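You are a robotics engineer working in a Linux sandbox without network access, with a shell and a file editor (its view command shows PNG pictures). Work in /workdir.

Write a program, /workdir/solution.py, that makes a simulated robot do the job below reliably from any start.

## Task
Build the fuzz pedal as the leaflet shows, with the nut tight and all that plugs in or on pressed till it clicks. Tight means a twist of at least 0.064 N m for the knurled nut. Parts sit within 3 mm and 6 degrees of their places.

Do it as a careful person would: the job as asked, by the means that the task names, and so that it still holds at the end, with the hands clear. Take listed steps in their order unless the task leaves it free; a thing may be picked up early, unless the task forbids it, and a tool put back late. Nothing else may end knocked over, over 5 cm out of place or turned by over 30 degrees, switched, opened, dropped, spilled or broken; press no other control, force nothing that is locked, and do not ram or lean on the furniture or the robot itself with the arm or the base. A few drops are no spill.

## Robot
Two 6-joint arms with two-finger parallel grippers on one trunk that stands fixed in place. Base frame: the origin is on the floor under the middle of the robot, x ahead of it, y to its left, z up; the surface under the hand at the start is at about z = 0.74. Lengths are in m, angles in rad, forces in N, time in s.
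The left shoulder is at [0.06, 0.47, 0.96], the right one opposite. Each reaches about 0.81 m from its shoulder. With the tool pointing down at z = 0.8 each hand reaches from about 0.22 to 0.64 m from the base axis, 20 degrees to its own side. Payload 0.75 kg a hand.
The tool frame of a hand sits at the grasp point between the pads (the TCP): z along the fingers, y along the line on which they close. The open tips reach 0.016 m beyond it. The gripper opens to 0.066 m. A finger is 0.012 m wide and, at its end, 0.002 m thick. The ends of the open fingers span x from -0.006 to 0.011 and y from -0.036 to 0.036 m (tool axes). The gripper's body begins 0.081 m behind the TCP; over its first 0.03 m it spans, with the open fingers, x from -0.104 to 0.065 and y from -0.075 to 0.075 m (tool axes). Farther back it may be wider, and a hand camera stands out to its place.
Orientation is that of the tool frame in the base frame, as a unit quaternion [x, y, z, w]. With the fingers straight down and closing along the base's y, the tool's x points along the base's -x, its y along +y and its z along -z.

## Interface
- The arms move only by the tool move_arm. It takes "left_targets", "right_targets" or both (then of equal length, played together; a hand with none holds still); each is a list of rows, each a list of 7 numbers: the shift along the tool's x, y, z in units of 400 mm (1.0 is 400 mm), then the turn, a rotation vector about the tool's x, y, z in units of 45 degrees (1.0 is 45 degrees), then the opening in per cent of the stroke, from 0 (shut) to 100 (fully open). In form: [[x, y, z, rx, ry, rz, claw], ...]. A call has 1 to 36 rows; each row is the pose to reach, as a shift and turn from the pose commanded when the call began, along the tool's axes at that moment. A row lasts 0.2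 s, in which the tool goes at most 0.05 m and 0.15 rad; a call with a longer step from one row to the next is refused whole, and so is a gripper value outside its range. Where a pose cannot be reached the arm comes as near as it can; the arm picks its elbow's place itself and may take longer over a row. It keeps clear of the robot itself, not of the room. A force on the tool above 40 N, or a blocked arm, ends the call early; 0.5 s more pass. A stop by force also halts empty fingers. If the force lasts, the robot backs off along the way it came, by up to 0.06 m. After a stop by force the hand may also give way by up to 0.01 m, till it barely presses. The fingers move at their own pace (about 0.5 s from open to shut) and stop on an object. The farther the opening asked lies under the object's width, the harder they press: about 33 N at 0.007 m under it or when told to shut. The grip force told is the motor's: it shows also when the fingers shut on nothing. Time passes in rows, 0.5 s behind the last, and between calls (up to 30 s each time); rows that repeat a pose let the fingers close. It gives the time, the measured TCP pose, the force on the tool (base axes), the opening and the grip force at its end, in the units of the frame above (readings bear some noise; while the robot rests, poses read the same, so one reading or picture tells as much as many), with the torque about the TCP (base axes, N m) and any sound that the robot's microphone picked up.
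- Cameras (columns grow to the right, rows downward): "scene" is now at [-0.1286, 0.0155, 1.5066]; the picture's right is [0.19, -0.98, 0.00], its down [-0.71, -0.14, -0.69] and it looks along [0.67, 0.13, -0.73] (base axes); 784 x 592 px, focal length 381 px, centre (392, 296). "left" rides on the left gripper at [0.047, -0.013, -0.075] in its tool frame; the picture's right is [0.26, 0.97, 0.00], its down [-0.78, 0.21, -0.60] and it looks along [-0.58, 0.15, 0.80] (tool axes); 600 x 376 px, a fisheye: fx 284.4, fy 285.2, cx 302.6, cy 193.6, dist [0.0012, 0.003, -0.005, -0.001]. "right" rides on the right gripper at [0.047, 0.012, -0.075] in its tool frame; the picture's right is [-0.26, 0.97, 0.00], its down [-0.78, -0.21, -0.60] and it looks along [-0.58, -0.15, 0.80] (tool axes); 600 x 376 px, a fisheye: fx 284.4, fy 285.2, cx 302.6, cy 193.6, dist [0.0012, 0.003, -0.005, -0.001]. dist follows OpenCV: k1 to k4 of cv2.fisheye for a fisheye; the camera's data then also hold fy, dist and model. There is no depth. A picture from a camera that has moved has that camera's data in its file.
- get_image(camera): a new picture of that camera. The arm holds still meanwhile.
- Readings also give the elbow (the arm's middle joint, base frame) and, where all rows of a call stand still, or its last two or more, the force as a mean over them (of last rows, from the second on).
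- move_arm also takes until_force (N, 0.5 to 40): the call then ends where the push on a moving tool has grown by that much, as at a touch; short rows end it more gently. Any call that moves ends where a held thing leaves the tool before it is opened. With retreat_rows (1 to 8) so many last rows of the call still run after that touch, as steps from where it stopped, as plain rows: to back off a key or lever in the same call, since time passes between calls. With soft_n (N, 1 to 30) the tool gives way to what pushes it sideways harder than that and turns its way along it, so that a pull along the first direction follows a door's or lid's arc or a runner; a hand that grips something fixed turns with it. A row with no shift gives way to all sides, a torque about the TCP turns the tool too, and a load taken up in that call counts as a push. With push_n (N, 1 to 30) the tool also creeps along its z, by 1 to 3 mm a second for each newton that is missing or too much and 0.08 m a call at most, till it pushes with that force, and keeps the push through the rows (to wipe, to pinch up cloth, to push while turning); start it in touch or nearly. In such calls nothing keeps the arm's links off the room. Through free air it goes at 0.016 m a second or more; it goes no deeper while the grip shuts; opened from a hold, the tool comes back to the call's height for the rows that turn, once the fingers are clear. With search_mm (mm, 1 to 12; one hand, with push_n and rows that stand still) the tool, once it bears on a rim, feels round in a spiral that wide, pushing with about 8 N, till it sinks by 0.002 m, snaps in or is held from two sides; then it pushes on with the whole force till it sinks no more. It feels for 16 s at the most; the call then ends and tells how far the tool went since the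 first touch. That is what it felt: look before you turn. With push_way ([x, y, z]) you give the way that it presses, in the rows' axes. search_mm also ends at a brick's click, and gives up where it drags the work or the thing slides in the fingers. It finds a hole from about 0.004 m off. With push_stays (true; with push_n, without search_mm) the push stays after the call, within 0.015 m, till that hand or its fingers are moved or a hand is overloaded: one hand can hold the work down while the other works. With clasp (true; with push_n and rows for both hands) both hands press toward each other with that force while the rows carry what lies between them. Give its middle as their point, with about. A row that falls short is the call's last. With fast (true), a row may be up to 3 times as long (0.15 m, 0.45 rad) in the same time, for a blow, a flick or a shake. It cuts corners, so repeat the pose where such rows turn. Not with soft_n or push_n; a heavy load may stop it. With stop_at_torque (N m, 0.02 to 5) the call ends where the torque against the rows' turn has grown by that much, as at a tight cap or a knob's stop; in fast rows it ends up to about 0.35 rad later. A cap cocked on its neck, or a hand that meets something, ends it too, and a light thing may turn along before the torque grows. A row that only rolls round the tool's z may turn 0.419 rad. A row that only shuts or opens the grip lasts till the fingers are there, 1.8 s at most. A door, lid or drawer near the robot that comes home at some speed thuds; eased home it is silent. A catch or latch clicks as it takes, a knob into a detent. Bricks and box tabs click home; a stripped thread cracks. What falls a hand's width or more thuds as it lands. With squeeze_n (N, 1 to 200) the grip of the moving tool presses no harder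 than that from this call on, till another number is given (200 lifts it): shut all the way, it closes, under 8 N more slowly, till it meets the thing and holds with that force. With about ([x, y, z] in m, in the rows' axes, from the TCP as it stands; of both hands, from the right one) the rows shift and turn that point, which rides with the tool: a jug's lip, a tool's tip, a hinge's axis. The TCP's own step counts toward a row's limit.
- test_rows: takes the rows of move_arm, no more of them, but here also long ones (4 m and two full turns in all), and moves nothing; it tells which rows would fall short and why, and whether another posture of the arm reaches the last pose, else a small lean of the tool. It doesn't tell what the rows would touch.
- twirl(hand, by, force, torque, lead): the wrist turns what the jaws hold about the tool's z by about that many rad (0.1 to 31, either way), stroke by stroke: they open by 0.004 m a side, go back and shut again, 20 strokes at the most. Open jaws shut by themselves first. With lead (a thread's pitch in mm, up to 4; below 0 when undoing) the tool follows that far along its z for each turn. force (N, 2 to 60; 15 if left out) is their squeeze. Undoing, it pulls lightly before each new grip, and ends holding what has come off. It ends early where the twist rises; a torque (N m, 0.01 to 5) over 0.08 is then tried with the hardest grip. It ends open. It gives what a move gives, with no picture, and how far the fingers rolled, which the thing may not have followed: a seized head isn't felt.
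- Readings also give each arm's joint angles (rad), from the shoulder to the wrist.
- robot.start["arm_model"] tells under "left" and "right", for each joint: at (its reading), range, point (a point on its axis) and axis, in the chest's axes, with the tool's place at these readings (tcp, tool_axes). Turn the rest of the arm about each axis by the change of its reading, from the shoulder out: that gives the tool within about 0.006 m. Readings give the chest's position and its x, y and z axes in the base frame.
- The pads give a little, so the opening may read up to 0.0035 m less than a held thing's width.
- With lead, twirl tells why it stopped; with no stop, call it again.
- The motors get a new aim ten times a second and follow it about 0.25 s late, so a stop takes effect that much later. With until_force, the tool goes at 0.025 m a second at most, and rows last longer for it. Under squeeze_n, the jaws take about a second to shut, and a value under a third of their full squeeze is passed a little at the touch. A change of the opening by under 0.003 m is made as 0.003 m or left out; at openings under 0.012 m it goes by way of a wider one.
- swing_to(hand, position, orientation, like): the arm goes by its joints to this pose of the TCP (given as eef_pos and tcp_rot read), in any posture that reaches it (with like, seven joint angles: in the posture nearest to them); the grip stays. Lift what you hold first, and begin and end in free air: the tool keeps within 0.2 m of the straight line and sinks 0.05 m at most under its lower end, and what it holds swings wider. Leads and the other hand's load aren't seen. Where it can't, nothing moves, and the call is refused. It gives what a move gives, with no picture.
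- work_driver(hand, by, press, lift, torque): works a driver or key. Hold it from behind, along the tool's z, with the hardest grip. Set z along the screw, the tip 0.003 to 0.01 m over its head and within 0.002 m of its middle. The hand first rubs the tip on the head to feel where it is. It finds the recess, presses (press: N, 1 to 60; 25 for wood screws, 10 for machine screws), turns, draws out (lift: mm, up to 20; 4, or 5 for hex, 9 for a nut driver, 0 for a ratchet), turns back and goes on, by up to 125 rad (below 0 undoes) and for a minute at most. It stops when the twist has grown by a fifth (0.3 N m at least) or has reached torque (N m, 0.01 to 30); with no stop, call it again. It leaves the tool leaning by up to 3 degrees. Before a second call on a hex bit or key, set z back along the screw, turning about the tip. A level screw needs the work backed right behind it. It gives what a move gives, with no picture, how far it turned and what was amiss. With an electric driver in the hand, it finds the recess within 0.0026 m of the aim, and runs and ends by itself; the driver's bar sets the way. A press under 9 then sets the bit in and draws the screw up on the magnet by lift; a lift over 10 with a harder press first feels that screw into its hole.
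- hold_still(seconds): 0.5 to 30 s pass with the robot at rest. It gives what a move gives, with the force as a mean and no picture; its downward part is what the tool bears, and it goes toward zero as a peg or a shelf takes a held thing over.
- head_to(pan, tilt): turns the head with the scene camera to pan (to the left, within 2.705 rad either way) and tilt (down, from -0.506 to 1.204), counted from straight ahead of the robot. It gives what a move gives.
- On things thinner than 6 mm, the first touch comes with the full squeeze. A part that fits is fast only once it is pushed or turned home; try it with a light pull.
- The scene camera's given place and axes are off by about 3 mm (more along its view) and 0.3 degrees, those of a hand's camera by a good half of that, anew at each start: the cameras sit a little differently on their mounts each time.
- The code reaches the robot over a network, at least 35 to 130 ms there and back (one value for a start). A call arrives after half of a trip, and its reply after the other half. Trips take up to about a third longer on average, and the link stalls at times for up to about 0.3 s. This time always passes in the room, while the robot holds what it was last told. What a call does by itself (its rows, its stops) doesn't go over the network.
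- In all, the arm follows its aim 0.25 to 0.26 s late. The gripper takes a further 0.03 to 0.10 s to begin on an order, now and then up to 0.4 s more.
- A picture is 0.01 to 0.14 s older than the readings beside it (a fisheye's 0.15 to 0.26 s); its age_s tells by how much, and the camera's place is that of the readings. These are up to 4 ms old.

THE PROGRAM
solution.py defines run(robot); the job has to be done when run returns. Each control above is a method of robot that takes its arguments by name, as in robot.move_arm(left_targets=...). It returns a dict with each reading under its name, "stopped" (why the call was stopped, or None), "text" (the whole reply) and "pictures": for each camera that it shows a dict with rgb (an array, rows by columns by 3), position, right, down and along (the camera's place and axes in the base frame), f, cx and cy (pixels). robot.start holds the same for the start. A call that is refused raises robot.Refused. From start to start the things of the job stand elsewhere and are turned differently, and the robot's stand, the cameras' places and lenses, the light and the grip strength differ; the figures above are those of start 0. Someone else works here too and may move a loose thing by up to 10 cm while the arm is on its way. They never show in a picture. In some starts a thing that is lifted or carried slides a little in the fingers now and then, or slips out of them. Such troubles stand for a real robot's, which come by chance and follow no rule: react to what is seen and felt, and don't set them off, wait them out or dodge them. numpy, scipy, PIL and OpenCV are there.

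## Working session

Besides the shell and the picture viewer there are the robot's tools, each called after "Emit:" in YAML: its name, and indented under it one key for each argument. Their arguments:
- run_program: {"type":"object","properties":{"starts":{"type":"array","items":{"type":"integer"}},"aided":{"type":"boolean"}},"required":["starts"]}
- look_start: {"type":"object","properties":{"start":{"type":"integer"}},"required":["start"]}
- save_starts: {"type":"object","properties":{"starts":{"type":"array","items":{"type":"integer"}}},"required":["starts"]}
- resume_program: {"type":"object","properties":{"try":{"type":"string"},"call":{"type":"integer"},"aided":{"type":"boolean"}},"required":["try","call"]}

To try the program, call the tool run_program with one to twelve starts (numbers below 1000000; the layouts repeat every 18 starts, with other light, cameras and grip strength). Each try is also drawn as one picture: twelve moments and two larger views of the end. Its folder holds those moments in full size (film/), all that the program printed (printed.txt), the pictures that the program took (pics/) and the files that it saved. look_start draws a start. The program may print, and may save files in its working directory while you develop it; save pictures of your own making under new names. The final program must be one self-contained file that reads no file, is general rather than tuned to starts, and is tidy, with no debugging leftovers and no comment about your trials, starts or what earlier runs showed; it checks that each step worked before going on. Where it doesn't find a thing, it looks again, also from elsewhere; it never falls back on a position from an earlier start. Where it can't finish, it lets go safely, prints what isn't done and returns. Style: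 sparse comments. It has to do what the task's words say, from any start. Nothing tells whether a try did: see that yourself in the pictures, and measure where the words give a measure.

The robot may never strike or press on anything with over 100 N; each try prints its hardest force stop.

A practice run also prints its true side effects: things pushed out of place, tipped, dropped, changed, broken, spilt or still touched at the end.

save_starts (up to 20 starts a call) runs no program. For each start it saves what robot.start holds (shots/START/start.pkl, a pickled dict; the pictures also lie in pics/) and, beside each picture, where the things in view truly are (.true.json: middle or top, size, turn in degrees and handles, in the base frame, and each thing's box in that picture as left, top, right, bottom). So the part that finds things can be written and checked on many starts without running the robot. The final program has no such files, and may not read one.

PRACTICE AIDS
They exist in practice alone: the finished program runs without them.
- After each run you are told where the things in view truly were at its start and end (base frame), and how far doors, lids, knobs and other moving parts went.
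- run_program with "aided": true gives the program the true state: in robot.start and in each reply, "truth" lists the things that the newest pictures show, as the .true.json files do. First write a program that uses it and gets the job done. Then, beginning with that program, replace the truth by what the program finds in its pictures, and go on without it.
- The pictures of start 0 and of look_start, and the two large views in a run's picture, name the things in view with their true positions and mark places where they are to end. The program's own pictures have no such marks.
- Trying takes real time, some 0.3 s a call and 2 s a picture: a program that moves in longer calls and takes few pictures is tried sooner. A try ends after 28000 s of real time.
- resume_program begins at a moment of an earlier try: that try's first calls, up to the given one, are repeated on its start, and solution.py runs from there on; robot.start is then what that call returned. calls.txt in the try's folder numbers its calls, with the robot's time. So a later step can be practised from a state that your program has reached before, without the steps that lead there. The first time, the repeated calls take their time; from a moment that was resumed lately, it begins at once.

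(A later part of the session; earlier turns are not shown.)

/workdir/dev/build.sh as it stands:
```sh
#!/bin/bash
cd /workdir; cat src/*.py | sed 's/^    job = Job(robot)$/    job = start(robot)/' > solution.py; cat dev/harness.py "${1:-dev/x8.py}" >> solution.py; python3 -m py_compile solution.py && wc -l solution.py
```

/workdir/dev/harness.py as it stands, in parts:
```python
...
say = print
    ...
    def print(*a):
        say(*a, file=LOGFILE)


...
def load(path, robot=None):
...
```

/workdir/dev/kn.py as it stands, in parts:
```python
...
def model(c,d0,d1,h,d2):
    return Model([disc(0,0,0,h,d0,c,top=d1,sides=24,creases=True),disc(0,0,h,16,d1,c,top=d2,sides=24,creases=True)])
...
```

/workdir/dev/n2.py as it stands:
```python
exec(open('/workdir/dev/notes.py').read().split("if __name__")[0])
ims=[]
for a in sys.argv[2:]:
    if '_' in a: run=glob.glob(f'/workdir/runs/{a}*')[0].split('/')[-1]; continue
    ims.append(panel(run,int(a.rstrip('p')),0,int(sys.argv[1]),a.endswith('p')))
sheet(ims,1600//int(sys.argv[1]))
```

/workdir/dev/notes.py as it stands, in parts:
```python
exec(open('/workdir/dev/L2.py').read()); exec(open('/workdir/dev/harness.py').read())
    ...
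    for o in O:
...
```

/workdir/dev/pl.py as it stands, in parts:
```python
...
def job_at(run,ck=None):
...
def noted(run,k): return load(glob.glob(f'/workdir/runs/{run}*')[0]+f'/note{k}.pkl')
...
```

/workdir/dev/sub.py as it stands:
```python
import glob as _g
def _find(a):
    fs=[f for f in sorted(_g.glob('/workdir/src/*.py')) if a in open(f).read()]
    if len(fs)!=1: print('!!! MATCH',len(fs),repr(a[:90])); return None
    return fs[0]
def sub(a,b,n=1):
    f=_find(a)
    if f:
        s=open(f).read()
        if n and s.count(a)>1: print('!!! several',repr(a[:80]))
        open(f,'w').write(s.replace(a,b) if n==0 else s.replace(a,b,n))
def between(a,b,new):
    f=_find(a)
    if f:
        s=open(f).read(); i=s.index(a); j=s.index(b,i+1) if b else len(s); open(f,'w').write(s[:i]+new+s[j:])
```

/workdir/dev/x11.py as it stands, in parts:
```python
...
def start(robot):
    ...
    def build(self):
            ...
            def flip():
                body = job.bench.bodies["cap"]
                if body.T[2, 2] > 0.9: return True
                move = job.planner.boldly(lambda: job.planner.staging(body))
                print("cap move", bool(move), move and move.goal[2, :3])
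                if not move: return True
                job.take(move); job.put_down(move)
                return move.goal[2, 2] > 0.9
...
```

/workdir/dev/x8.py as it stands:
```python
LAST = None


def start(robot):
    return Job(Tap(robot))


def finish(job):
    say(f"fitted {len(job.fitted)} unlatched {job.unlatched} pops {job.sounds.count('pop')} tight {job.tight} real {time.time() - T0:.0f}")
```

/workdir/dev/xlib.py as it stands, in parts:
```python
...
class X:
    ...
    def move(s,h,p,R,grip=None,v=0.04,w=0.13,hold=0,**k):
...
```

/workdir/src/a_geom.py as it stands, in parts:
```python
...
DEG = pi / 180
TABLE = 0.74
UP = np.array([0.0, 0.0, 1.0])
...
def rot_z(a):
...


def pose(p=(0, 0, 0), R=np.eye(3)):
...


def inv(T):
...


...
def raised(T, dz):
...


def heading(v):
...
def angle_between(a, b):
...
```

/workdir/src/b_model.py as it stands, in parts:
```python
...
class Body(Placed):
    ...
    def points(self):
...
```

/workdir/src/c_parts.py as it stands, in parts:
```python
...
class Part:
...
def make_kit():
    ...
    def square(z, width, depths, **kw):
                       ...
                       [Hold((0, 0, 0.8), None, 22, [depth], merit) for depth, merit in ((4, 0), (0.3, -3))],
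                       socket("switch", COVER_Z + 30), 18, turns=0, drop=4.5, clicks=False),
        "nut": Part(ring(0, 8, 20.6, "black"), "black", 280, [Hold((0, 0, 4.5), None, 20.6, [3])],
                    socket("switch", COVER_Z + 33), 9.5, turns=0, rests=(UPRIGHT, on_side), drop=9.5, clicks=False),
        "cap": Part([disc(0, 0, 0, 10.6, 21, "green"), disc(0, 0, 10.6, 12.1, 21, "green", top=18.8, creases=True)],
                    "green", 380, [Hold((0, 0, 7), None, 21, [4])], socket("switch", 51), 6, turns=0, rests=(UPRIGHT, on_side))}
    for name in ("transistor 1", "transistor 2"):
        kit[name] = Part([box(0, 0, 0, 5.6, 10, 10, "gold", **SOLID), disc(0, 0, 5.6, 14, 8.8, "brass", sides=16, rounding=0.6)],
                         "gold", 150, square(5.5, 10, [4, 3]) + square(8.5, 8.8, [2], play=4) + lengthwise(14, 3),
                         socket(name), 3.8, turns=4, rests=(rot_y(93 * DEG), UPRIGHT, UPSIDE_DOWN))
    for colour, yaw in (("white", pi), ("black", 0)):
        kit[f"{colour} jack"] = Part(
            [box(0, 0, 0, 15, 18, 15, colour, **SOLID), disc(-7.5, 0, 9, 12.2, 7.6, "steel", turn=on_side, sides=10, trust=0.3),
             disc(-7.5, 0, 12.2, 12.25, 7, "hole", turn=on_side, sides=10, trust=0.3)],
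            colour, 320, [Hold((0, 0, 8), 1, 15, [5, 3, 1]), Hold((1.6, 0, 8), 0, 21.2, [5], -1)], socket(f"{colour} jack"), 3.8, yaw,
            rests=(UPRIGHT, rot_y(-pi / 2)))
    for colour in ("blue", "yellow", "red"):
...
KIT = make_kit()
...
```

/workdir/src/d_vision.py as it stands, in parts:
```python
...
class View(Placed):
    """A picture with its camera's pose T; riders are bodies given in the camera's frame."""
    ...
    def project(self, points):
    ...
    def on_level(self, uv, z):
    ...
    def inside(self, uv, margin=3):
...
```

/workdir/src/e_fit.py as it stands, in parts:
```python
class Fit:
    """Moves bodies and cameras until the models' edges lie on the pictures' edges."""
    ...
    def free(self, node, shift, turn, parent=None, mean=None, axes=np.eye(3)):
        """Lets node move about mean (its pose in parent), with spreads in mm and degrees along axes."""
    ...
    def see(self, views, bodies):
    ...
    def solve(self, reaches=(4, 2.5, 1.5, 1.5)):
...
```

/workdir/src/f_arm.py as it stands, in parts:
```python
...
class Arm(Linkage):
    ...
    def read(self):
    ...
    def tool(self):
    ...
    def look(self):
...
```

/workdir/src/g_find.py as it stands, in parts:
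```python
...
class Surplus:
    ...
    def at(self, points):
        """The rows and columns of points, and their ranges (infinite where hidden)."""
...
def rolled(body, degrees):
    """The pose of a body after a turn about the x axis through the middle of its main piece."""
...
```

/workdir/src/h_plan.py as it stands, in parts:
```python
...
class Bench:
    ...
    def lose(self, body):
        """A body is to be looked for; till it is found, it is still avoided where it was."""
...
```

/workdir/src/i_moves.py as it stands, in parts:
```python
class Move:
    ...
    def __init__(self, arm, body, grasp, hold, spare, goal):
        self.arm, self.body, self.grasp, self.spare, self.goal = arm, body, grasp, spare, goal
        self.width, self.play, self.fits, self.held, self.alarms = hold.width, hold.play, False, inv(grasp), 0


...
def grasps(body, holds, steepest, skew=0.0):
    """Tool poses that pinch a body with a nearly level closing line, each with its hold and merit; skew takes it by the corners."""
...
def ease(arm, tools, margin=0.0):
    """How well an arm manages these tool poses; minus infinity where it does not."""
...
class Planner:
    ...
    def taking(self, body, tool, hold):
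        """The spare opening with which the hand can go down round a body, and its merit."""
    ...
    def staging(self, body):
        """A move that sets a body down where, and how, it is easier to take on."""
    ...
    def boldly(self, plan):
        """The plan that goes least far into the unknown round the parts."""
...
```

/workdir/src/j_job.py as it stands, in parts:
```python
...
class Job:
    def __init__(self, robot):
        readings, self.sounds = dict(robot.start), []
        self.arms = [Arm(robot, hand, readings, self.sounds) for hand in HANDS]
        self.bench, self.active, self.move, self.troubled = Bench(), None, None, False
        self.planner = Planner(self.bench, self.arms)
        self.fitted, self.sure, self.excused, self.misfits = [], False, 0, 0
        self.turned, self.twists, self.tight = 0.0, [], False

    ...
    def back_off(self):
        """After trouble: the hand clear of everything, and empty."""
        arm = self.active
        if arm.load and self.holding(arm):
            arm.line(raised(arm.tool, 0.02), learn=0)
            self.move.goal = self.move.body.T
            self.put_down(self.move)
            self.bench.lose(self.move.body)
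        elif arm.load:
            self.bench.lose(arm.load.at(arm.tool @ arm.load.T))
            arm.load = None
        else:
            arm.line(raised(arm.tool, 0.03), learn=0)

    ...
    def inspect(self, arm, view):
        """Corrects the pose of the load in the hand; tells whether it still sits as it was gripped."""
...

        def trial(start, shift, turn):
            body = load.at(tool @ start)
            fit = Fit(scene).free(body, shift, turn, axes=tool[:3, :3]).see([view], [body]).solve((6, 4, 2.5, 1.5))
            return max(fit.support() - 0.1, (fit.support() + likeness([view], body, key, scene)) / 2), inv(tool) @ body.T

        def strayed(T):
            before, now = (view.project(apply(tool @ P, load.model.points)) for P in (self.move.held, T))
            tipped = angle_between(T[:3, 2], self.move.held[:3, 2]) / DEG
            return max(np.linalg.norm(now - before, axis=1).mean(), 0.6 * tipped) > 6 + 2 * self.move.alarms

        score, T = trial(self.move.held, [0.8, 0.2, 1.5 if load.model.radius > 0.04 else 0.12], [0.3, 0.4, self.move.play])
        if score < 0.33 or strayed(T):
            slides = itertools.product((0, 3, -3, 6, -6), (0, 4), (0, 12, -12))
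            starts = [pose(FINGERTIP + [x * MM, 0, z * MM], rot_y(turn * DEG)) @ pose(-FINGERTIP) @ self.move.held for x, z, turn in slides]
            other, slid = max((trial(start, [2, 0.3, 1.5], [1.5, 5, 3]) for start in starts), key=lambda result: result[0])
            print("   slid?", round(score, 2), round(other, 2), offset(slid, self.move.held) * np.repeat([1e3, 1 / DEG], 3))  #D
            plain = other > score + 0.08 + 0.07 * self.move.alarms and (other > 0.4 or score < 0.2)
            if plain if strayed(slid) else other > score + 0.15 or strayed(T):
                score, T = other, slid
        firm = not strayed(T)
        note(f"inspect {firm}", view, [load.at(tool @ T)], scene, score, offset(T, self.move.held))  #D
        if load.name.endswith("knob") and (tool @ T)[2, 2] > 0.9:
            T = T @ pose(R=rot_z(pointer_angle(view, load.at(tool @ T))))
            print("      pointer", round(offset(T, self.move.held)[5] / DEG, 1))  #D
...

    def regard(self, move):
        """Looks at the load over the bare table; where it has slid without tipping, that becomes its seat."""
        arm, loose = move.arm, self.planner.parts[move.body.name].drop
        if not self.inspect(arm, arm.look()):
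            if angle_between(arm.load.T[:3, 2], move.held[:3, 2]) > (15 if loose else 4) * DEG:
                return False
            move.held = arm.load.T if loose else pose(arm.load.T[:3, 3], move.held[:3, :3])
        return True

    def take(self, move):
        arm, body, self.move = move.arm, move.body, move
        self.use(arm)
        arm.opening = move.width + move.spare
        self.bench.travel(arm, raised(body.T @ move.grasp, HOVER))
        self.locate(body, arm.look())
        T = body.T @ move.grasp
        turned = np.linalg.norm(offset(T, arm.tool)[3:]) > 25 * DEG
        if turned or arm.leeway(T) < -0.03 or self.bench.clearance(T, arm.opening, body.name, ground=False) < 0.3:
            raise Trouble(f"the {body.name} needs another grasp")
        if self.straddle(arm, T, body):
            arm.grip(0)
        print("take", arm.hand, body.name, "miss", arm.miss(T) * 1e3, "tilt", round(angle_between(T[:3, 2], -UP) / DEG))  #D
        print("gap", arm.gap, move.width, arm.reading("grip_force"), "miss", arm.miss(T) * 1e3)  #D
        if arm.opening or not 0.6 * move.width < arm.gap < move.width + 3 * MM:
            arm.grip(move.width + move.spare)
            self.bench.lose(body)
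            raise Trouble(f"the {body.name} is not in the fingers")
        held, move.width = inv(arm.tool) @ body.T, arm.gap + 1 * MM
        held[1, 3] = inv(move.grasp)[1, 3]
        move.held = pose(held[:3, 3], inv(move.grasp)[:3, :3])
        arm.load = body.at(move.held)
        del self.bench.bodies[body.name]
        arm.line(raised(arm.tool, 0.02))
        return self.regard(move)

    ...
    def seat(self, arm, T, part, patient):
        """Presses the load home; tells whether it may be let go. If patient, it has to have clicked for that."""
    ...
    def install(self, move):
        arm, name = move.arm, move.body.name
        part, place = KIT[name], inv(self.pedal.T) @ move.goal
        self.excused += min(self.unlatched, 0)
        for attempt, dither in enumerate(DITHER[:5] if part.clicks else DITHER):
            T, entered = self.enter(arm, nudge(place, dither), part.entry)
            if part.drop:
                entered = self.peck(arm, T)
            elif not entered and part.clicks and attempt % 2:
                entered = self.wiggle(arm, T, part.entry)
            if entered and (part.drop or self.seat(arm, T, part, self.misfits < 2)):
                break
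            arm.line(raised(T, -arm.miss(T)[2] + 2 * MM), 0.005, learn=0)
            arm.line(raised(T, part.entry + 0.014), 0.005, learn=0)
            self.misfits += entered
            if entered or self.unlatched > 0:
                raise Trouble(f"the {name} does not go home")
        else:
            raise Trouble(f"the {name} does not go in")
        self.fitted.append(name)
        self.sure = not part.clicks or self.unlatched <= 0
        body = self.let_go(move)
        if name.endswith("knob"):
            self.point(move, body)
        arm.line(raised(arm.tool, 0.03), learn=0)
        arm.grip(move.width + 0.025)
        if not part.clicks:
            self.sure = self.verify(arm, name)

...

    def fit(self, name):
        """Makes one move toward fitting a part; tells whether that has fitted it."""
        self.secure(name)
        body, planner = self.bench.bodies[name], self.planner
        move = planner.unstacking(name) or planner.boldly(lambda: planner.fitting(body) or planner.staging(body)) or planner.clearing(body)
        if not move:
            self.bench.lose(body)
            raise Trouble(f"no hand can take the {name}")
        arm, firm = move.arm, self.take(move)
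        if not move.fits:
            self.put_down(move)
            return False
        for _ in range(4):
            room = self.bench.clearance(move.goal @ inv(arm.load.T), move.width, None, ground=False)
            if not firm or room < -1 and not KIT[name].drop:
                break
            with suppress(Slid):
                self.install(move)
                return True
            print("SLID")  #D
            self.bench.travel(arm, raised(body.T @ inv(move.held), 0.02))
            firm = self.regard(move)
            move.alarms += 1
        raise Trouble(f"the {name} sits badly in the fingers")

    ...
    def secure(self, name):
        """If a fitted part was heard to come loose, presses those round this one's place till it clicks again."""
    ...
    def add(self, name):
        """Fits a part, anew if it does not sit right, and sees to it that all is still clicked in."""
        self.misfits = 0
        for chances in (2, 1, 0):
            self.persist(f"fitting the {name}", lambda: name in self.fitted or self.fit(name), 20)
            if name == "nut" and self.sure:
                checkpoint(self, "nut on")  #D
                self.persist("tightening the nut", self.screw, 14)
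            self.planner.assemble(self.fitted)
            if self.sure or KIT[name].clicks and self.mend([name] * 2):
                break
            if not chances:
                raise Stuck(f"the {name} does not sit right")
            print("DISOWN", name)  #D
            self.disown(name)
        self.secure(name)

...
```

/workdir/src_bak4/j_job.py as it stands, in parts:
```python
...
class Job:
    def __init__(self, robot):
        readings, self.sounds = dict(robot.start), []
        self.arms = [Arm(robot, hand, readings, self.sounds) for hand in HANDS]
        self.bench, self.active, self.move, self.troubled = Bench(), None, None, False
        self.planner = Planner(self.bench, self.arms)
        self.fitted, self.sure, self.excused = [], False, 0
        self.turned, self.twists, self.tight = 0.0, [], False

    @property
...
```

```bash
cd /workdir && export OMP_NUM_THREADS=1; awk '/===== transistor 1/,/cannot be|no hand/' runs/056_start13/log.txt | cut -c1-150 | head -90; echo; awk '/===== transistor 2/,/does not go/' runs/056_start11/log.txt | cut -c1-150
```

```text
===== transistor 1
  note 25 locate transistor 1 score 0.69 d [0.04 0.73 0.  ] [-0.18 -0.1   2.14]
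straddle [-1.03 -0.03  0.62]
take left transistor 1 miss [-1.14  1.04  0.81] tilt 14
gap 0.0128 0.014 33.1 miss [-1.14  1.04  0.81]
  note 26 inspect True transistor 1 score 0.68 d [-0.46 -0.12 -0.02] [-0.    0.11  0.33]
  note 27 inspect True transistor 1 score 0.66 d [-0.37 -0.11 -0.02] [-0.09  0.09  0.48]
put [0.8  0.74 0.88] [-1.1  4.1  1.2] tilt 14
let go 0.0238 0.1
  note 28 locate transistor 1 score 0.67 d [-3.68 -2.62 -0.04] [0.36 0.2  1.33]
straddle [-0.4  -0.95 -0.21]
take right transistor 1 miss [-0.11 -2.06 -0.1 ] tilt 21
gap 0.0089 0.01 32.6 miss [-0.11 -2.06 -0.1 ]
  note 29 inspect True transistor 1 score 0.56 d [ 0.88 -0.1   0.03] [-0.04  0.51  0.73]
  note 30 inspect True transistor 1 score 0.58 d [ 1.03 -0.12  0.01] [-0.05  0.51  1.01]
put [-3.82 -3.02 -5.02] [-1.8 -2.8  8.8] tilt 56
let go 0.0199 0.0
  note 31 locate transistor 1 score 0.68 d [ 1.83 -2.38 -0.04] [-0.23  0.28 -0.03]
straddle [-0.03  0.27  0.33]
take right transistor 1 miss [0.17 0.23 1.35] tilt 14
gap 0.0087 0.0088 32.8 miss [0.17 0.23 1.35]
  note 32 inspect True transistor 1 score 0.57 d [-0.46 -0.1   0.02] [ 0.02 -0.18  0.5 ]
  note 33 inspect True transistor 1 score 0.38 d [-0.06 -0.06 -0.01] [ 0.02 -0.    0.45]
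  note 34 sight base score 0.58 d [-2.   -1.23 -0.54] [-0.11 -0.17 -0.46]
      load on pedal [ 0.57  0.52 17.4  -0.45  0.33  0.67]
   slid? 0.31 0.43 [ 0.67 -0.28  1.37 -0.25 13.31  0.48]
  note 35 inspect False transistor 1 score 0.43 d [ 0.67 -0.28  1.37] [-0.25 13.31  0.48]
SLID
  note 36 inspect True transistor 1 score 0.57 d [-0.45 -0.14  0.02] [ 0.01 -0.21 -1.09]
  note 37 inspect True transistor 1 score 0.37 d [-0.02 -0.03 -0.01] [-0.02  0.01  0.27]
  note 38 sight base score 0.58 d [0.32 0.34 0.04] [ 0.13  0.12 -0.07]
      load on pedal [ 1.81 -0.44 18.88  0.39 -0.28 -1.69]
   slid? 0.31 0.43 [-0.55 -0.04 -1.42  0.96 -8.47 -1.76]
  note 39 inspect True transistor 1 score 0.31 d [-0.34 -0.05  0.01] [ 0.06 -0.13  0.34]
  note 40 sight base score 0.60 d [0.12 0.21 0.63] [-0.14 -0.1   0.06]
      load on pedal [-0.08  0.93 13.88 -0.02  0.33 -0.39]
ABOVE [-1.21  0.12  5.38]
ENTER -1.0 [0.67 1.06 2.92] [-4.7 -4.9  6. ]
PRESS 8 [0.94 1.13 2.73] [ 1.9  2.4 13.5]
PRESS 14 [0.83 1.14 2.04] [ 0.5  2.7 16.6]
PRESS 20 [0.77 0.64 0.99] [-0.1  3.4 18.5]
PRESS 26 [ 0.19  0.47 -1.76] [ 1.3  4.2 22.4]
Trouble with fitting the transistor 1: the transistor 1 does not go home
   slid? 0.12 0.63 [-2.69 -0.21 -1.12 -0.74  2.04 -0.41]
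  note 41 inspect False transistor 1 score 0.63 d [-2.69 -0.21 -1.12] [-0.74  2.04 -0.41]
put [-0.17  2.01  1.96] [-3.1 -6.4  2.4] tilt 16
let go 0.0199 0.1
  note 42 search transistor 1 score 0.60 d [ 3.86 -0.07  0.03] [0. 0. 0.]
     up [-0.   -0.01  1.  ] False
      stray 0.34 0.27 [258.03  15.96 746.93] [ 0. -0. -1.]
      stray 0.36 0.15 [258.08  15.98 746.91] [-0. -0. -1.]
      stray 0.58 0.34 [259.46  15.57 747.13] [-0.01 -0.    1.  ]
      stray 0.58 0.34 [259.56  15.66 747.11] [ 0.   -0.01  1.  ]
      stray 0.56 0.26 [259.46  15.61 747.13] [-0.    0.01  1.  ]
      stray 0.58 0.34 [259.46  15.57 747.13] [-0.01 -0.    1.  ]
      stray 0.57 0.35 [259.45  15.57 747.13] [-0.01 -0.    1.  ]
  note 43 search transistor 1 score 0.39 d [ 3.8  -0.06  0.18] [0. 0. 0.]
     up [-0.01 -0.    1.  ] False
      stray 0.59 0.43 [258.82  15.65 747.08] [-0.01 -0.    1.  ]
      stray 0.58 0.4 [258.83  15.66 747.07] [-0.    0.01  1.  ]
      stray 0.36 0.36 [259.6   15.9  746.78] [ 0.01 -0.   -1.  ]
      stray 0.61 0.45 [258.77  15.71 747.1 ] [ 0.   -0.01  1.  ]
      stray 0.59 0.41 [258.8   15.72 747.09] [0.01 0.   1.  ]
      stray 0.58 0.4 [258.83  15.67 747.07] [-0.    0.01  1.  ]
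      stray 0.59 0.43 [258.82  15.66 747.07] [-0.01 -0.    1.  ]
  note 44 search transistor 1 score 0.46 d [3.15 0.03 0.11] [0. 0. 0.]
     up [-0.01 -0.    1.  ] False
  note 45 locate transistor 1 score 0.62 d [-0.43 -0.41  0.02] [ 0.18 -0.05 -1.9 ]
straddle [0.78 3.45 3.  ]
straddle [-0.65 -2.23 -1.39]
take right transistor 1 miss [-0.75 -3.68 -1.59] tilt 14
gap 0.0075 0.0088 32.9 miss [-0.75 -3.68 -1.59]
  note 46 inspect True transistor 1 score 0.45 d [0.65 0.14 0.03] [ 0.1  -0.21  0.57]
  note 47 inspect True transistor 1 score 0.34 d [0.62 0.11 0.  ] [ 0.05  0.06 -2.04]
  note 48 sight base score 0.55 d [ 0.91 -0.01 -0.49] [-0.24 -0.4  -0.15]
      load on pedal [ 0.41 -1.22 20.33 -0.31 -0.28  2.68]
   slid? 0.22 0.32 [ 3.63  0.81  2.59  0.62 -7.61  0.85]
  note 49 inspect True transistor 1 score 0.22 d [0.75 0.03 0.01] [-0.   -0.15 -1.34]
  note 50 sight base score 0.55 d [-0.03  0.16  0.71] [0.   0.32 0.16]
      load on pedal [-1.47  0.43 13.14  0.34  0.26 -0.42]
ABOVE [ 0.59 -0.39  5.99]
ENTER -1.0 [ 0.25 -0.37  0.77] [-0.6 -2.2  4.4]
PRESS 8 [ 0.22 -0.27 -0.6 ] [2.7 3.2 6.4]
   [239 move_arm] heard: snap
PRESS 14 [-0.52 -0.33 -2.36] [ 1.3  1.2 13.4]
let go 0.0185 0.0
===== transistor 2
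  note 51 locate transistor 2 score 0.68 d [-0.63  0.79 -0.16] [ 0.09 -0.39 -2.24]
straddle [-0.89  0.19 -0.03]
take left transistor 2 miss [-1.86  1.04  0.49] tilt 49

===== transistor 2
  note 30 locate transistor 2 score 0.68 d [ 0.35  0.52 -0.  ] [ 0.23 -0.15 -0.82]
straddle [-1.03  0.6   0.57]
take left transistor 2 miss [-0.88  0.92  0.6 ] tilt 35
gap 0.009 0.01 32.8 miss [-0.88  0.92  0.6 ]
  note 31 inspect True transistor 2 score 0.57 d [0.27 0.08 0.02] [-0.02  0.33 -0.12]
  note 32 inspect True transistor 2 score 0.58 d [0.22 0.02 0.01] [-0.02  0.15 -0.48]
put [-2.13 -0.27 -0.46] [-3.9  2.3  5.8] tilt 42
let go 0.02 0.1
  note 33 locate transistor 2 score 0.66 d [-2.3  -2.18 -0.05] [-0.31  0.36  1.11]
straddle [ 1.31  0.07 -0.1 ]
take left transistor 2 miss [ 1.62 -0.81  0.11] tilt 0
gap 0.0076 0.0088 33.5 miss [ 1.62 -0.81  0.11]
  note 34 inspect True transistor 2 score 0.55 d [0.77 0.07 0.03] [-0.1  -0.28 23.4 ]
  note 35 inspect True transistor 2 score 0.37 d [1.56 0.14 0.  ] [-0.03  0.    1.44]
  note 36 sight base score 0.58 d [0.14 0.4  0.04] [ 0.22 -0.69  0.05]
      load on pedal [ 1.04  2.39 16.26  1.2  -0.23 21.85]
   slid? 0.26 0.31 [-1.23 -0.21  4.45 -0.53 -3.44  2.54]
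  note 37 inspect True transistor 2 score 0.26 d [ 1.04 -0.14  0.02] [-0.02 -0.09 -2.72]
  note 38 sight base score 0.57 d [ 0.06 -0.4  -0.29] [-0.41  0.36  0.17]
      load on pedal [-1.32 -1.72 11.93 -0.82 -0.58  4.19]
AGAIN [-0.79  1.7   5.11]
   slid? 0.22 0.34 [ 2.12  0.37 -1.35  0.01 -0.76  0.75]
  note 39 inspect True transistor 2 score 0.22 d [ 1.11 -0.11  0.  ] [-0.01  0.02 -1.63]
  note 40 sight base score 0.59 d [0.19 0.05 0.34] [ 0.09 -0.15 -0.08]
      load on pedal [-2.04  1.59 16.92  0.04 -0.01 -1.19]
   slid? 0.13 0.31 [ 5.97 -0.69  6.23 -3.1  -6.34 -2.89]
  note 41 inspect False transistor 2 score 0.31 d [ 5.97 -0.69  6.23] [-3.1  -6.34 -2.89]
SLID
   slid? 0.53 0.46 [-0.68  0.32  3.21 -0.45 -1.8   2.86]
  note 42 inspect True transistor 2 score 0.46 d [-0.68  0.32  3.21] [-0.45 -1.8   2.86]
   slid? 0.14 0.28 [ 2.65  0.31 -0.62  0.86  3.87  2.47]
  note 43 inspect True transistor 2 score 0.14 d [ 1.2  -0.27  0.03] [-0.08 -0.06  0.64]
  note 44 sight base score 0.58 d [-0.21 -0.13 -0.11] [ 0.05  0.02 -0.04]
      load on pedal [ 1.01  2.22 21.53  2.17  0.23  2.1 ]
   slid? 0.18 0.27 [ 5.46 -0.53  1.88 -1.55 -6.24 -1.89]
  note 45 inspect True transistor 2 score 0.18 d [ 1.22 -0.14  0.01] [-0.02 -0.01  3.35]
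  note 46 sight base score 0.58 d [ 0.36  0.07 -0.19] [-0.15 -0.04  0.04]
      load on pedal [ 2.07  0.73 11.71  0.09 -0.36 -2.94]
ABOVE [ 0.03 -0.16  6.11]
ENTER -1.0 [ 0.18 -0.11  5.32] [-3.1  2.3  9.8]
PRESS 8 [-0.12 -0.11  4.42] [ 2.  -2.6 12.9]
Trouble with fitting the transistor 2: the transistor 2 does not go home
```

```bash
cd /workdir && export OMP_NUM_THREADS=1; python3 dev/n2.py 260 056_start13 32 33 35 36 37 39 41 46 47 49 51 51p 056_start11 34 34p 35 37 39 41 42 43 45 45p; awk '/===== transistor 2/,/no hand/' runs/056_start13/log.txt | grep -v stray | cut -c1-150 | head -20; grep -n "search black" runs/056_start11/log.txt | cut -c1-50
```

```text
===== transistor 2
  note 51 locate transistor 2 score 0.68 d [-0.63  0.79 -0.16] [ 0.09 -0.39 -2.24]
straddle [-0.89  0.19 -0.03]
take left transistor 2 miss [-1.86  1.04  0.49] tilt 49
gap 0.0 0.0088 26.0 miss [-1.86  1.04  0.49]
Trouble with fitting the transistor 2: the transistor 2 is not in the fingers
  note 52 search transistor 2 score 0.60 d [-23.91 -65.47   0.06] [0. 0. 0.]
     up [-1.    0.   -0.05] False
  note 53 search transistor 2 score 0.68 d [-23.93 -65.78   0.02] [0. 0. 0.]
     up [-1.    0.   -0.06] False
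Trouble with fitting the transistor 2: no hand can take the transistor 2
201:  note 65 search black jack score 0.81 d [-1.4
210:  note 66 search black jack score 0.67 d [-1.4
232:  note 74 search black jack score 0.76 d [ 1.7
234:  note 75 search black jack score 0.67 d [ 0.6
259:  note 83 search black jack score 0.77 d [ 1.2
261:  note 84 search black jack score 0.75 d [ 1.2
```

View /workdir/pics/m.png

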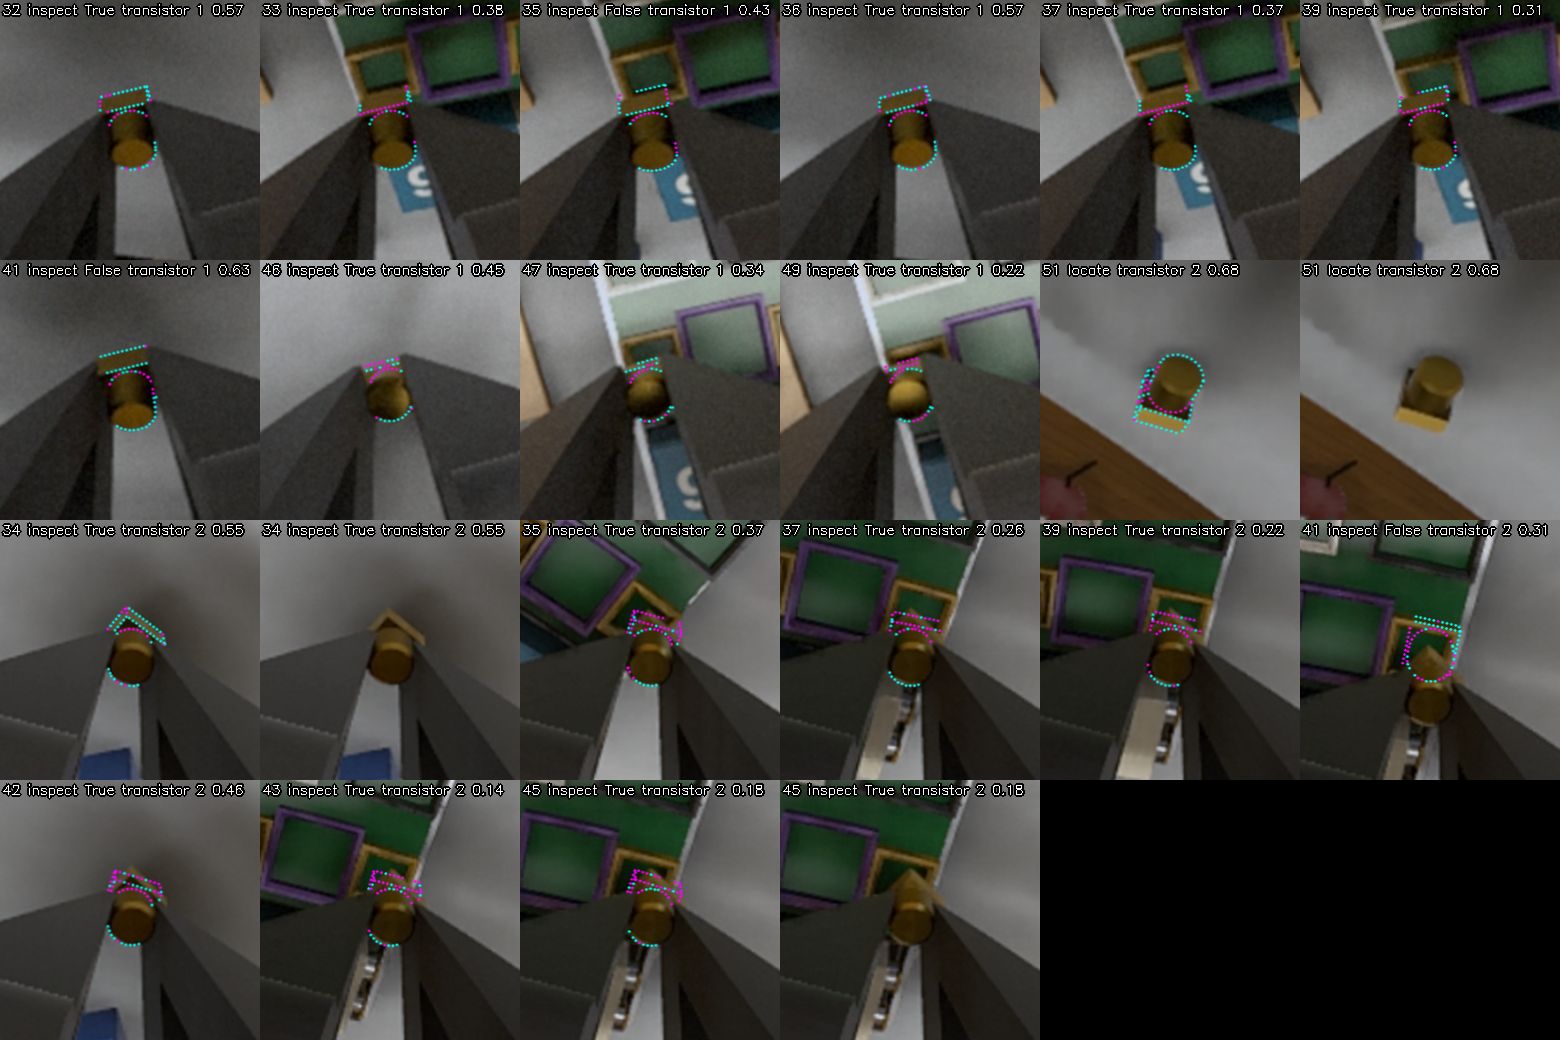

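```bash
cd /workdir && export OMP_NUM_THREADS=1; cat > /tmp/v.py <<'E'
exec(open('/workdir/dev/pl.py').read())
p=json.load(open('/workdir/runs/056_start13/pics/000_scene.json')); p['rgb']=cv2.imread('/workdir/runs/056_start13/pics/000_scene.png')[:,:,::-1]
v=View(p); im=np.ascontiguousarray(p['rgb'][:,:,::-1])
N=noted('056_start13',53)[1]; N2=noted('056_start13',52)[1]
out=[]
for w in (v,N,N2):
    im=np.ascontiguousarray(w.raw[:,:,::-1]).copy()
    for x,z,c in ((.19,.74,(0,0,255)),(.19,.85,(255,0,0)),(.15,.74,(0,255,255))):
        pts=w.project(np.c_[[x]*60,np.linspace(-.4,.4,60),[z]*60])
        for q in pts[w.inside(pts)]: cv2.circle(im,tuple(q.astype(int)),1,c,-1)
    out.append(im)
cv2.imwrite('/workdir/pics/m.png',np.hstack([cv2.resize(out[0],(996,752)),np.vstack(out[1:])]))
E
python3 /tmp/v.py
```

```text
(no output)
```

View /workdir/pics/m.png

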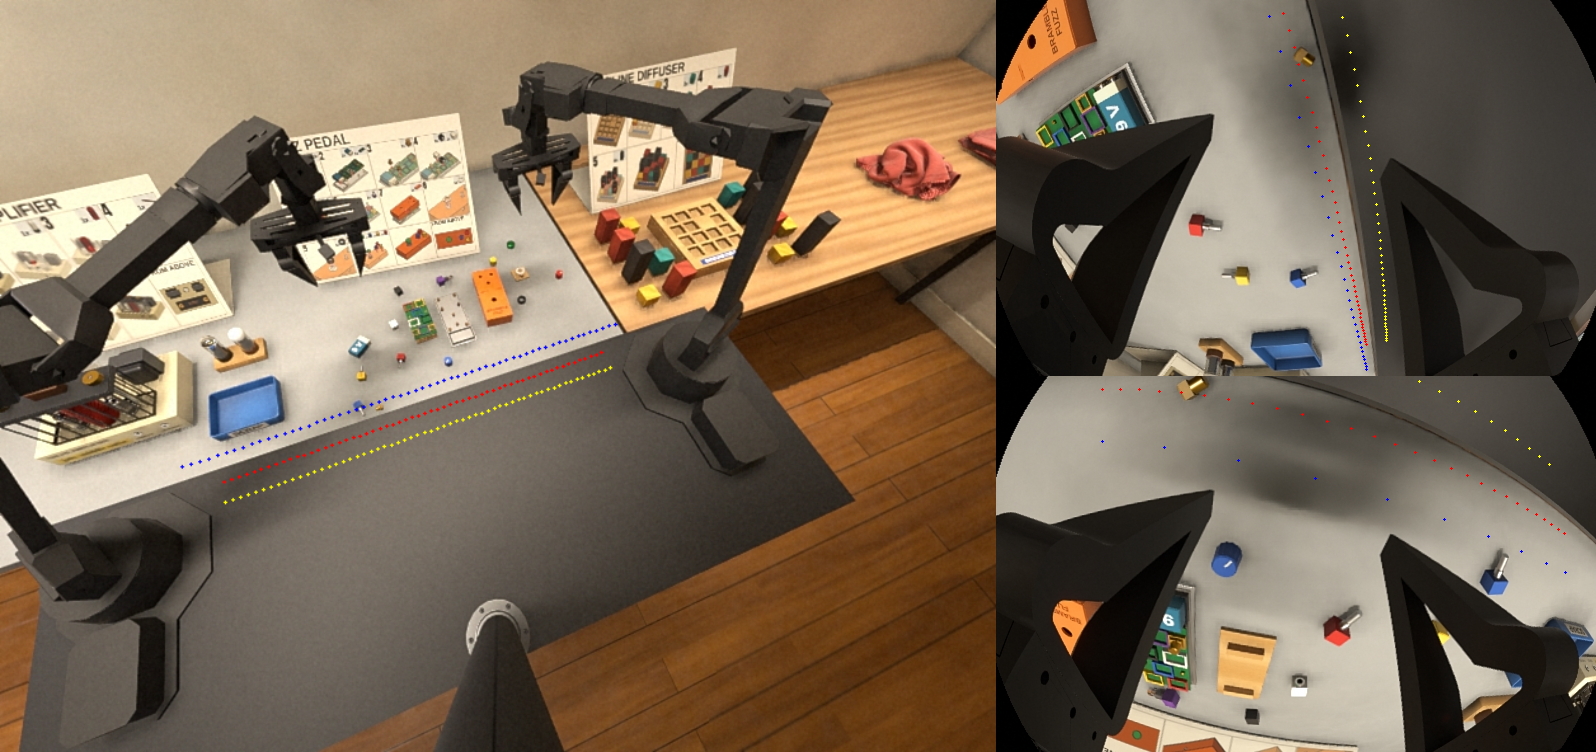

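```bash
cd /workdir && export OMP_NUM_THREADS=1; cat >> /tmp/v.py <<'E'
obs=[(v,np.array([[300,443],[450,391],[560,352]])*784/996),(N,np.array([[1323-996,60],[1350-996,170],[1372-996,280]])),(N2,np.array([[1340-996,404-376],[1450-996,445-376],[1550-996,502-376]]))]
for z in (.74,.76,.78,.80,.82,.84,.86):
    say(z,[np.round(w.on_level(uv,z)[:,0],3) for w,uv in obs])
say(N.T[:3,3],N2.T[:3,3])
E
python3 /tmp/v.py; python3 dev/n2.py 400 056_start11 65p 66p 74p 75p 83p 84p 85p 86p
```

```text
0.74 [array([0.22, 0.22, 0.23]), array([0.17, 0.17, 0.17]), array([0.18, 0.18, 0.17])]
0.76 [array([0.21, 0.21, 0.22]), array([0.17, 0.17, 0.17]), array([0.18, 0.18, 0.17])]
0.78 [array([0.2 , 0.2 , 0.21]), array([0.17, 0.17, 0.17]), array([0.18, 0.18, 0.17])]
0.8 [array([0.19, 0.19, 0.2 ]), array([0.17, 0.17, 0.17]), array([0.18, 0.18, 0.17])]
0.82 [array([0.18, 0.18, 0.19]), array([0.17, 0.17, 0.17]), array([0.18, 0.18, 0.17])]
0.84 [array([0.17, 0.17, 0.18]), array([0.18, 0.17, 0.17]), array([0.18, 0.18, 0.17])]
0.86 [array([0.16, 0.16, 0.17]), array([0.18, 0.17, 0.17]), array([0.18, 0.18, 0.18])]
[ 0.18 -0.14  0.96] [ 0.18 -0.05  0.9 ]
```

View /workdir/pics/m.png

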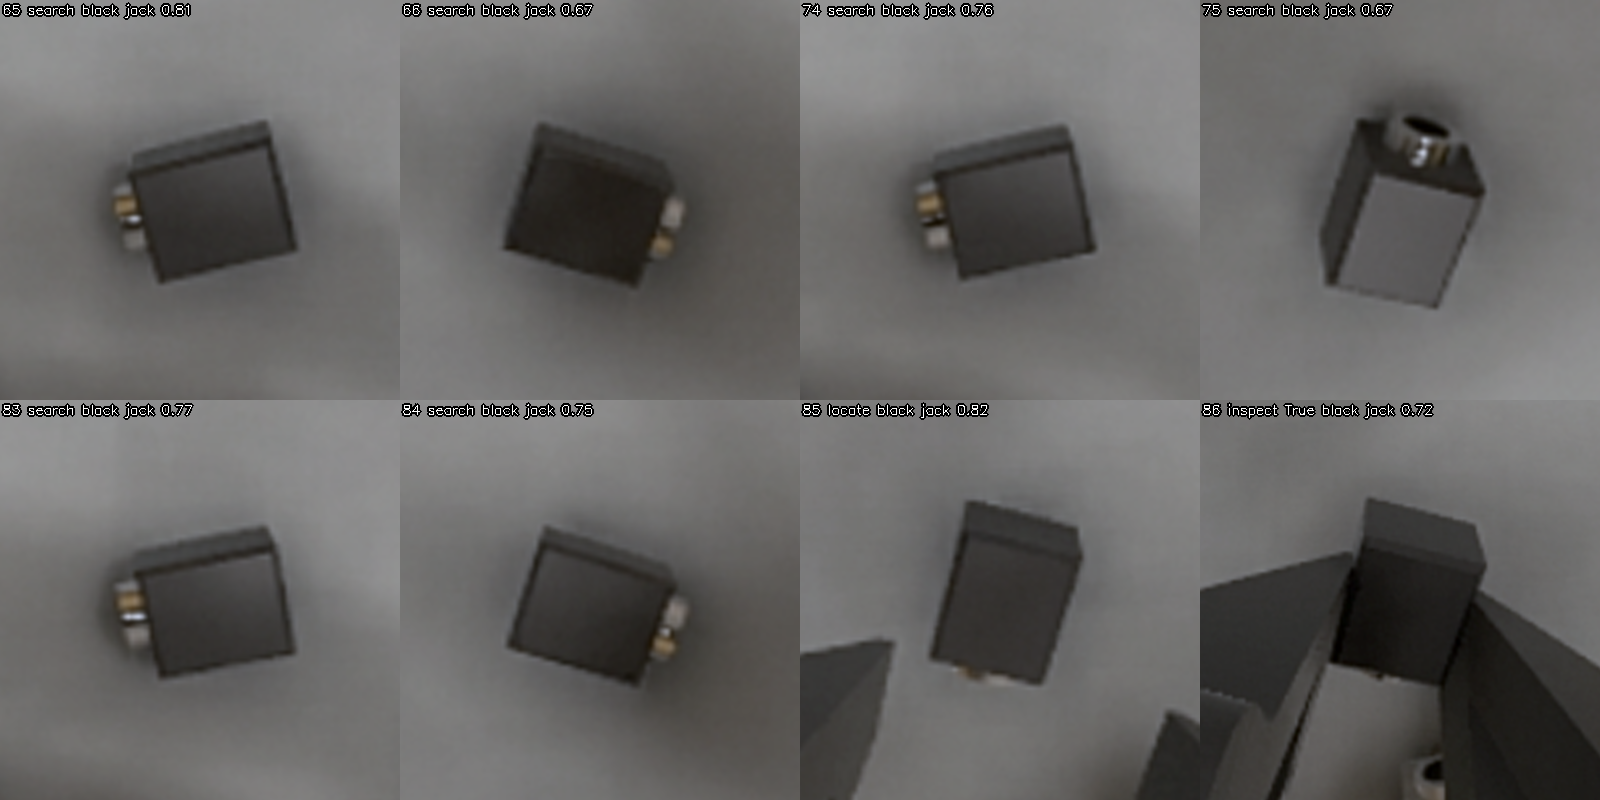

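```bash
cd /workdir && export OMP_NUM_THREADS=1; cat > dev/p1.py <<'E'
exec(open('/workdir/dev/sub.py').read())
sub("square(8.5, 8.8, [2], play=4)","square(9.2, 8.8, [2], merit=-1.5, play=6)")
between('''    def regard(self, move):''','''    def take(''','''    def regard(self, move):
        """Looks at the load over the bare table; unless it has tipped, how it sits there becomes its seat."""
        arm, loose = move.arm, self.planner.parts[move.body.name].drop
        firm = self.inspect(arm, arm.look())
        if not firm and angle_between(arm.load.T[:3, 2], move.held[:3, 2]) > (15 if loose else 4) * DEG:
            return False
        yaw = heading(move.held[:3, :3].T @ arm.load.T[:3, 0])
        move.held = arm.load.T if loose else pose(arm.load.T[:3, 3], move.held[:3, :3] @ rot_z(yaw * (move.play > 1)))
        return True

''')
sub('''        def trial(start, shift, turn):
            body = load.at(tool @ start)
            fit = Fit(scene).free(body, shift, turn, axes=tool[:3, :3]).see([view], [body]).solve((6, 4, 2.5, 1.5))
''','''        def trial(start, shift, turn, reaches=(6, 4, 2.5, 1.5)):
            body = load.at(tool @ start)
            fit = Fit(scene).free(body, shift, turn, axes=tool[:3, :3]).see([view], [body]).solve(reaches)
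''')
sub('''        score, T = trial(self.move.held, [0.8, 0.2, 1.5 if load.model.radius > 0.04 else 0.12], [0.3, 0.4, self.move.play])
''','''        score, T = trial(self.move.held, [0.8, 0.2, 1.5 if load.model.radius > 0.04 else 0.12], [0.3, 0.4, self.move.play])
        if self.move.regarded:
            unmoved = trial(self.move.held, 0.1, 0.3, (1.5,))
            print("      unmoved", round(unmoved[0], 2), round(score, 2))  #D
            score, T = unmoved if unmoved[0] > score - 0.05 else (score, T)
''')
sub('''        return True

    def take(''','''        move.regarded = True
        return True

    def take(''')
sub('''        self.width, self.play, self.fits, self.held, self.alarms = hold.width, hold.play, False, inv(grasp), 0
''','''        self.width, self.play, self.fits = hold.width, hold.play, False
        self.held, self.regarded, self.alarms = inv(grasp), False, 0
''')
sub('''        self.fitted, self.sure, self.excused, self.misfits = [], False, 0, 0
''','''        self.fitted, self.sure, self.excused = [], False, 0
        self.dropped, self.misfits, self.rolls = set(), 0, 0
''')
sub('''            self.bench.lose(arm.load.at(arm.tool @ arm.load.T))
''','''            self.bench.lose(arm.load.at(arm.tool @ arm.load.T))
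            self.dropped.add(arm.load.name)
''')
sub('''            if entered and (part.drop or self.seat(arm, T, part, self.misfits < 2)):''','''            if entered and (part.drop or self.seat(arm, T, part, self.misfits < (8 if self.may_be_rolled(name) else 2))):''')
sub('''    def fit(self, name):
        """Makes one move toward fitting a part; tells whether that has fitted it."""
        self.secure(name)
        body, planner = self.bench.bodies[name], self.planner
''','''    def may_be_rolled(self, name):
        """A jack looks the same on its four long sides, but clicks in on only one."""
        return name.endswith("jack") and name in self.dropped

    def fit(self, name):
        """Makes one move toward fitting a part; tells whether that has fitted it."""
        self.secure(name)
        body, planner = self.bench.bodies[name], self.planner
        if self.may_be_rolled(name) and self.rolls < self.misfits:
            body.T, self.rolls = rolled(body, 90), self.misfits
''')
sub('''        self.misfits = 0
        for chances''','''        self.misfits = self.rolls = 0
        for chances''')
sub("name in self.fitted or self.fit(name), 20)","name in self.fitted or self.fit(name), 36)")
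E
python3 dev/p1.py; ls runs/056_start13/ck*; cat > /tmp/c.py <<'E'
exec(open('/workdir/dev/pl.py').read())
job=job_at('056_start13'); P=job.planner
for name in ('cap','red knob','cover','battery'):
    b=job.bench.bodies[name]; b.model=KIT[name].model; T0_=b.T; b.T=rolled(b,180); b.T=raised(b.T,TABLE-b.points[:,2].min())
    o=grasps(b,KIT[name].holds,pi); tools=np.array([t for t,_,_ in o])
    for a in P.arms:
        e=ease(a,tools); ok=np.nonzero(e>-np.inf)[0]; tk=[i for i in ok if P.taking(b,tools[i],o[i][1])[0]]
        say(name,a.hand,len(ok),len(tk),sorted({round(angle_between(-tools[i][:3,2],UP)/DEG) for i in tk}))
    t=time.time(); m=P.boldly(lambda:P.staging(b)); say(m and (m.goal[2,:3],m.goal[:3,3]),time.time()-t)
    b.T=T0_
E
python3 /tmp/c.py
```

```text
runs/056_start13/ck63.pkl
cap left 0 0 []
cap right 242 48 [0, 7, 14, 21, 28, 35, 42, 49]
(array([-0.01, -0.  , -1.  ]), array([ 0.55, -0.3 ,  0.75])) 4.496220827102661
red knob left 0 0 []
red knob right 850 221 [0, 7, 14, 21, 28, 35, 42, 49]
(array([0., 1., 0.]), array([ 0.53, -0.22,  0.75])) 8.649264335632324
cover left 0 0 []
cover right 111 27 [0, 7, 14, 21, 28, 35, 42, 49]
(array([0., 1., 0.]), array([ 0.42, -0.21,  0.81])) 2.0140552520751953
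battery left 42 42 [0, 1, 7, 14, 21, 28, 35, 42, 49]
battery right 9 9 [21, 28, 35, 42, 49]
(array([ 0.01, -0.  , -1.  ]), array([ 0.27, -0.01,  0.76])) 1.250258207321167
```

```bash
cd /workdir && sed -i '/^exec_x8/d' dev/x10.py && dev/build.sh dev/x10.py
```

```text
2573 solution.py
```

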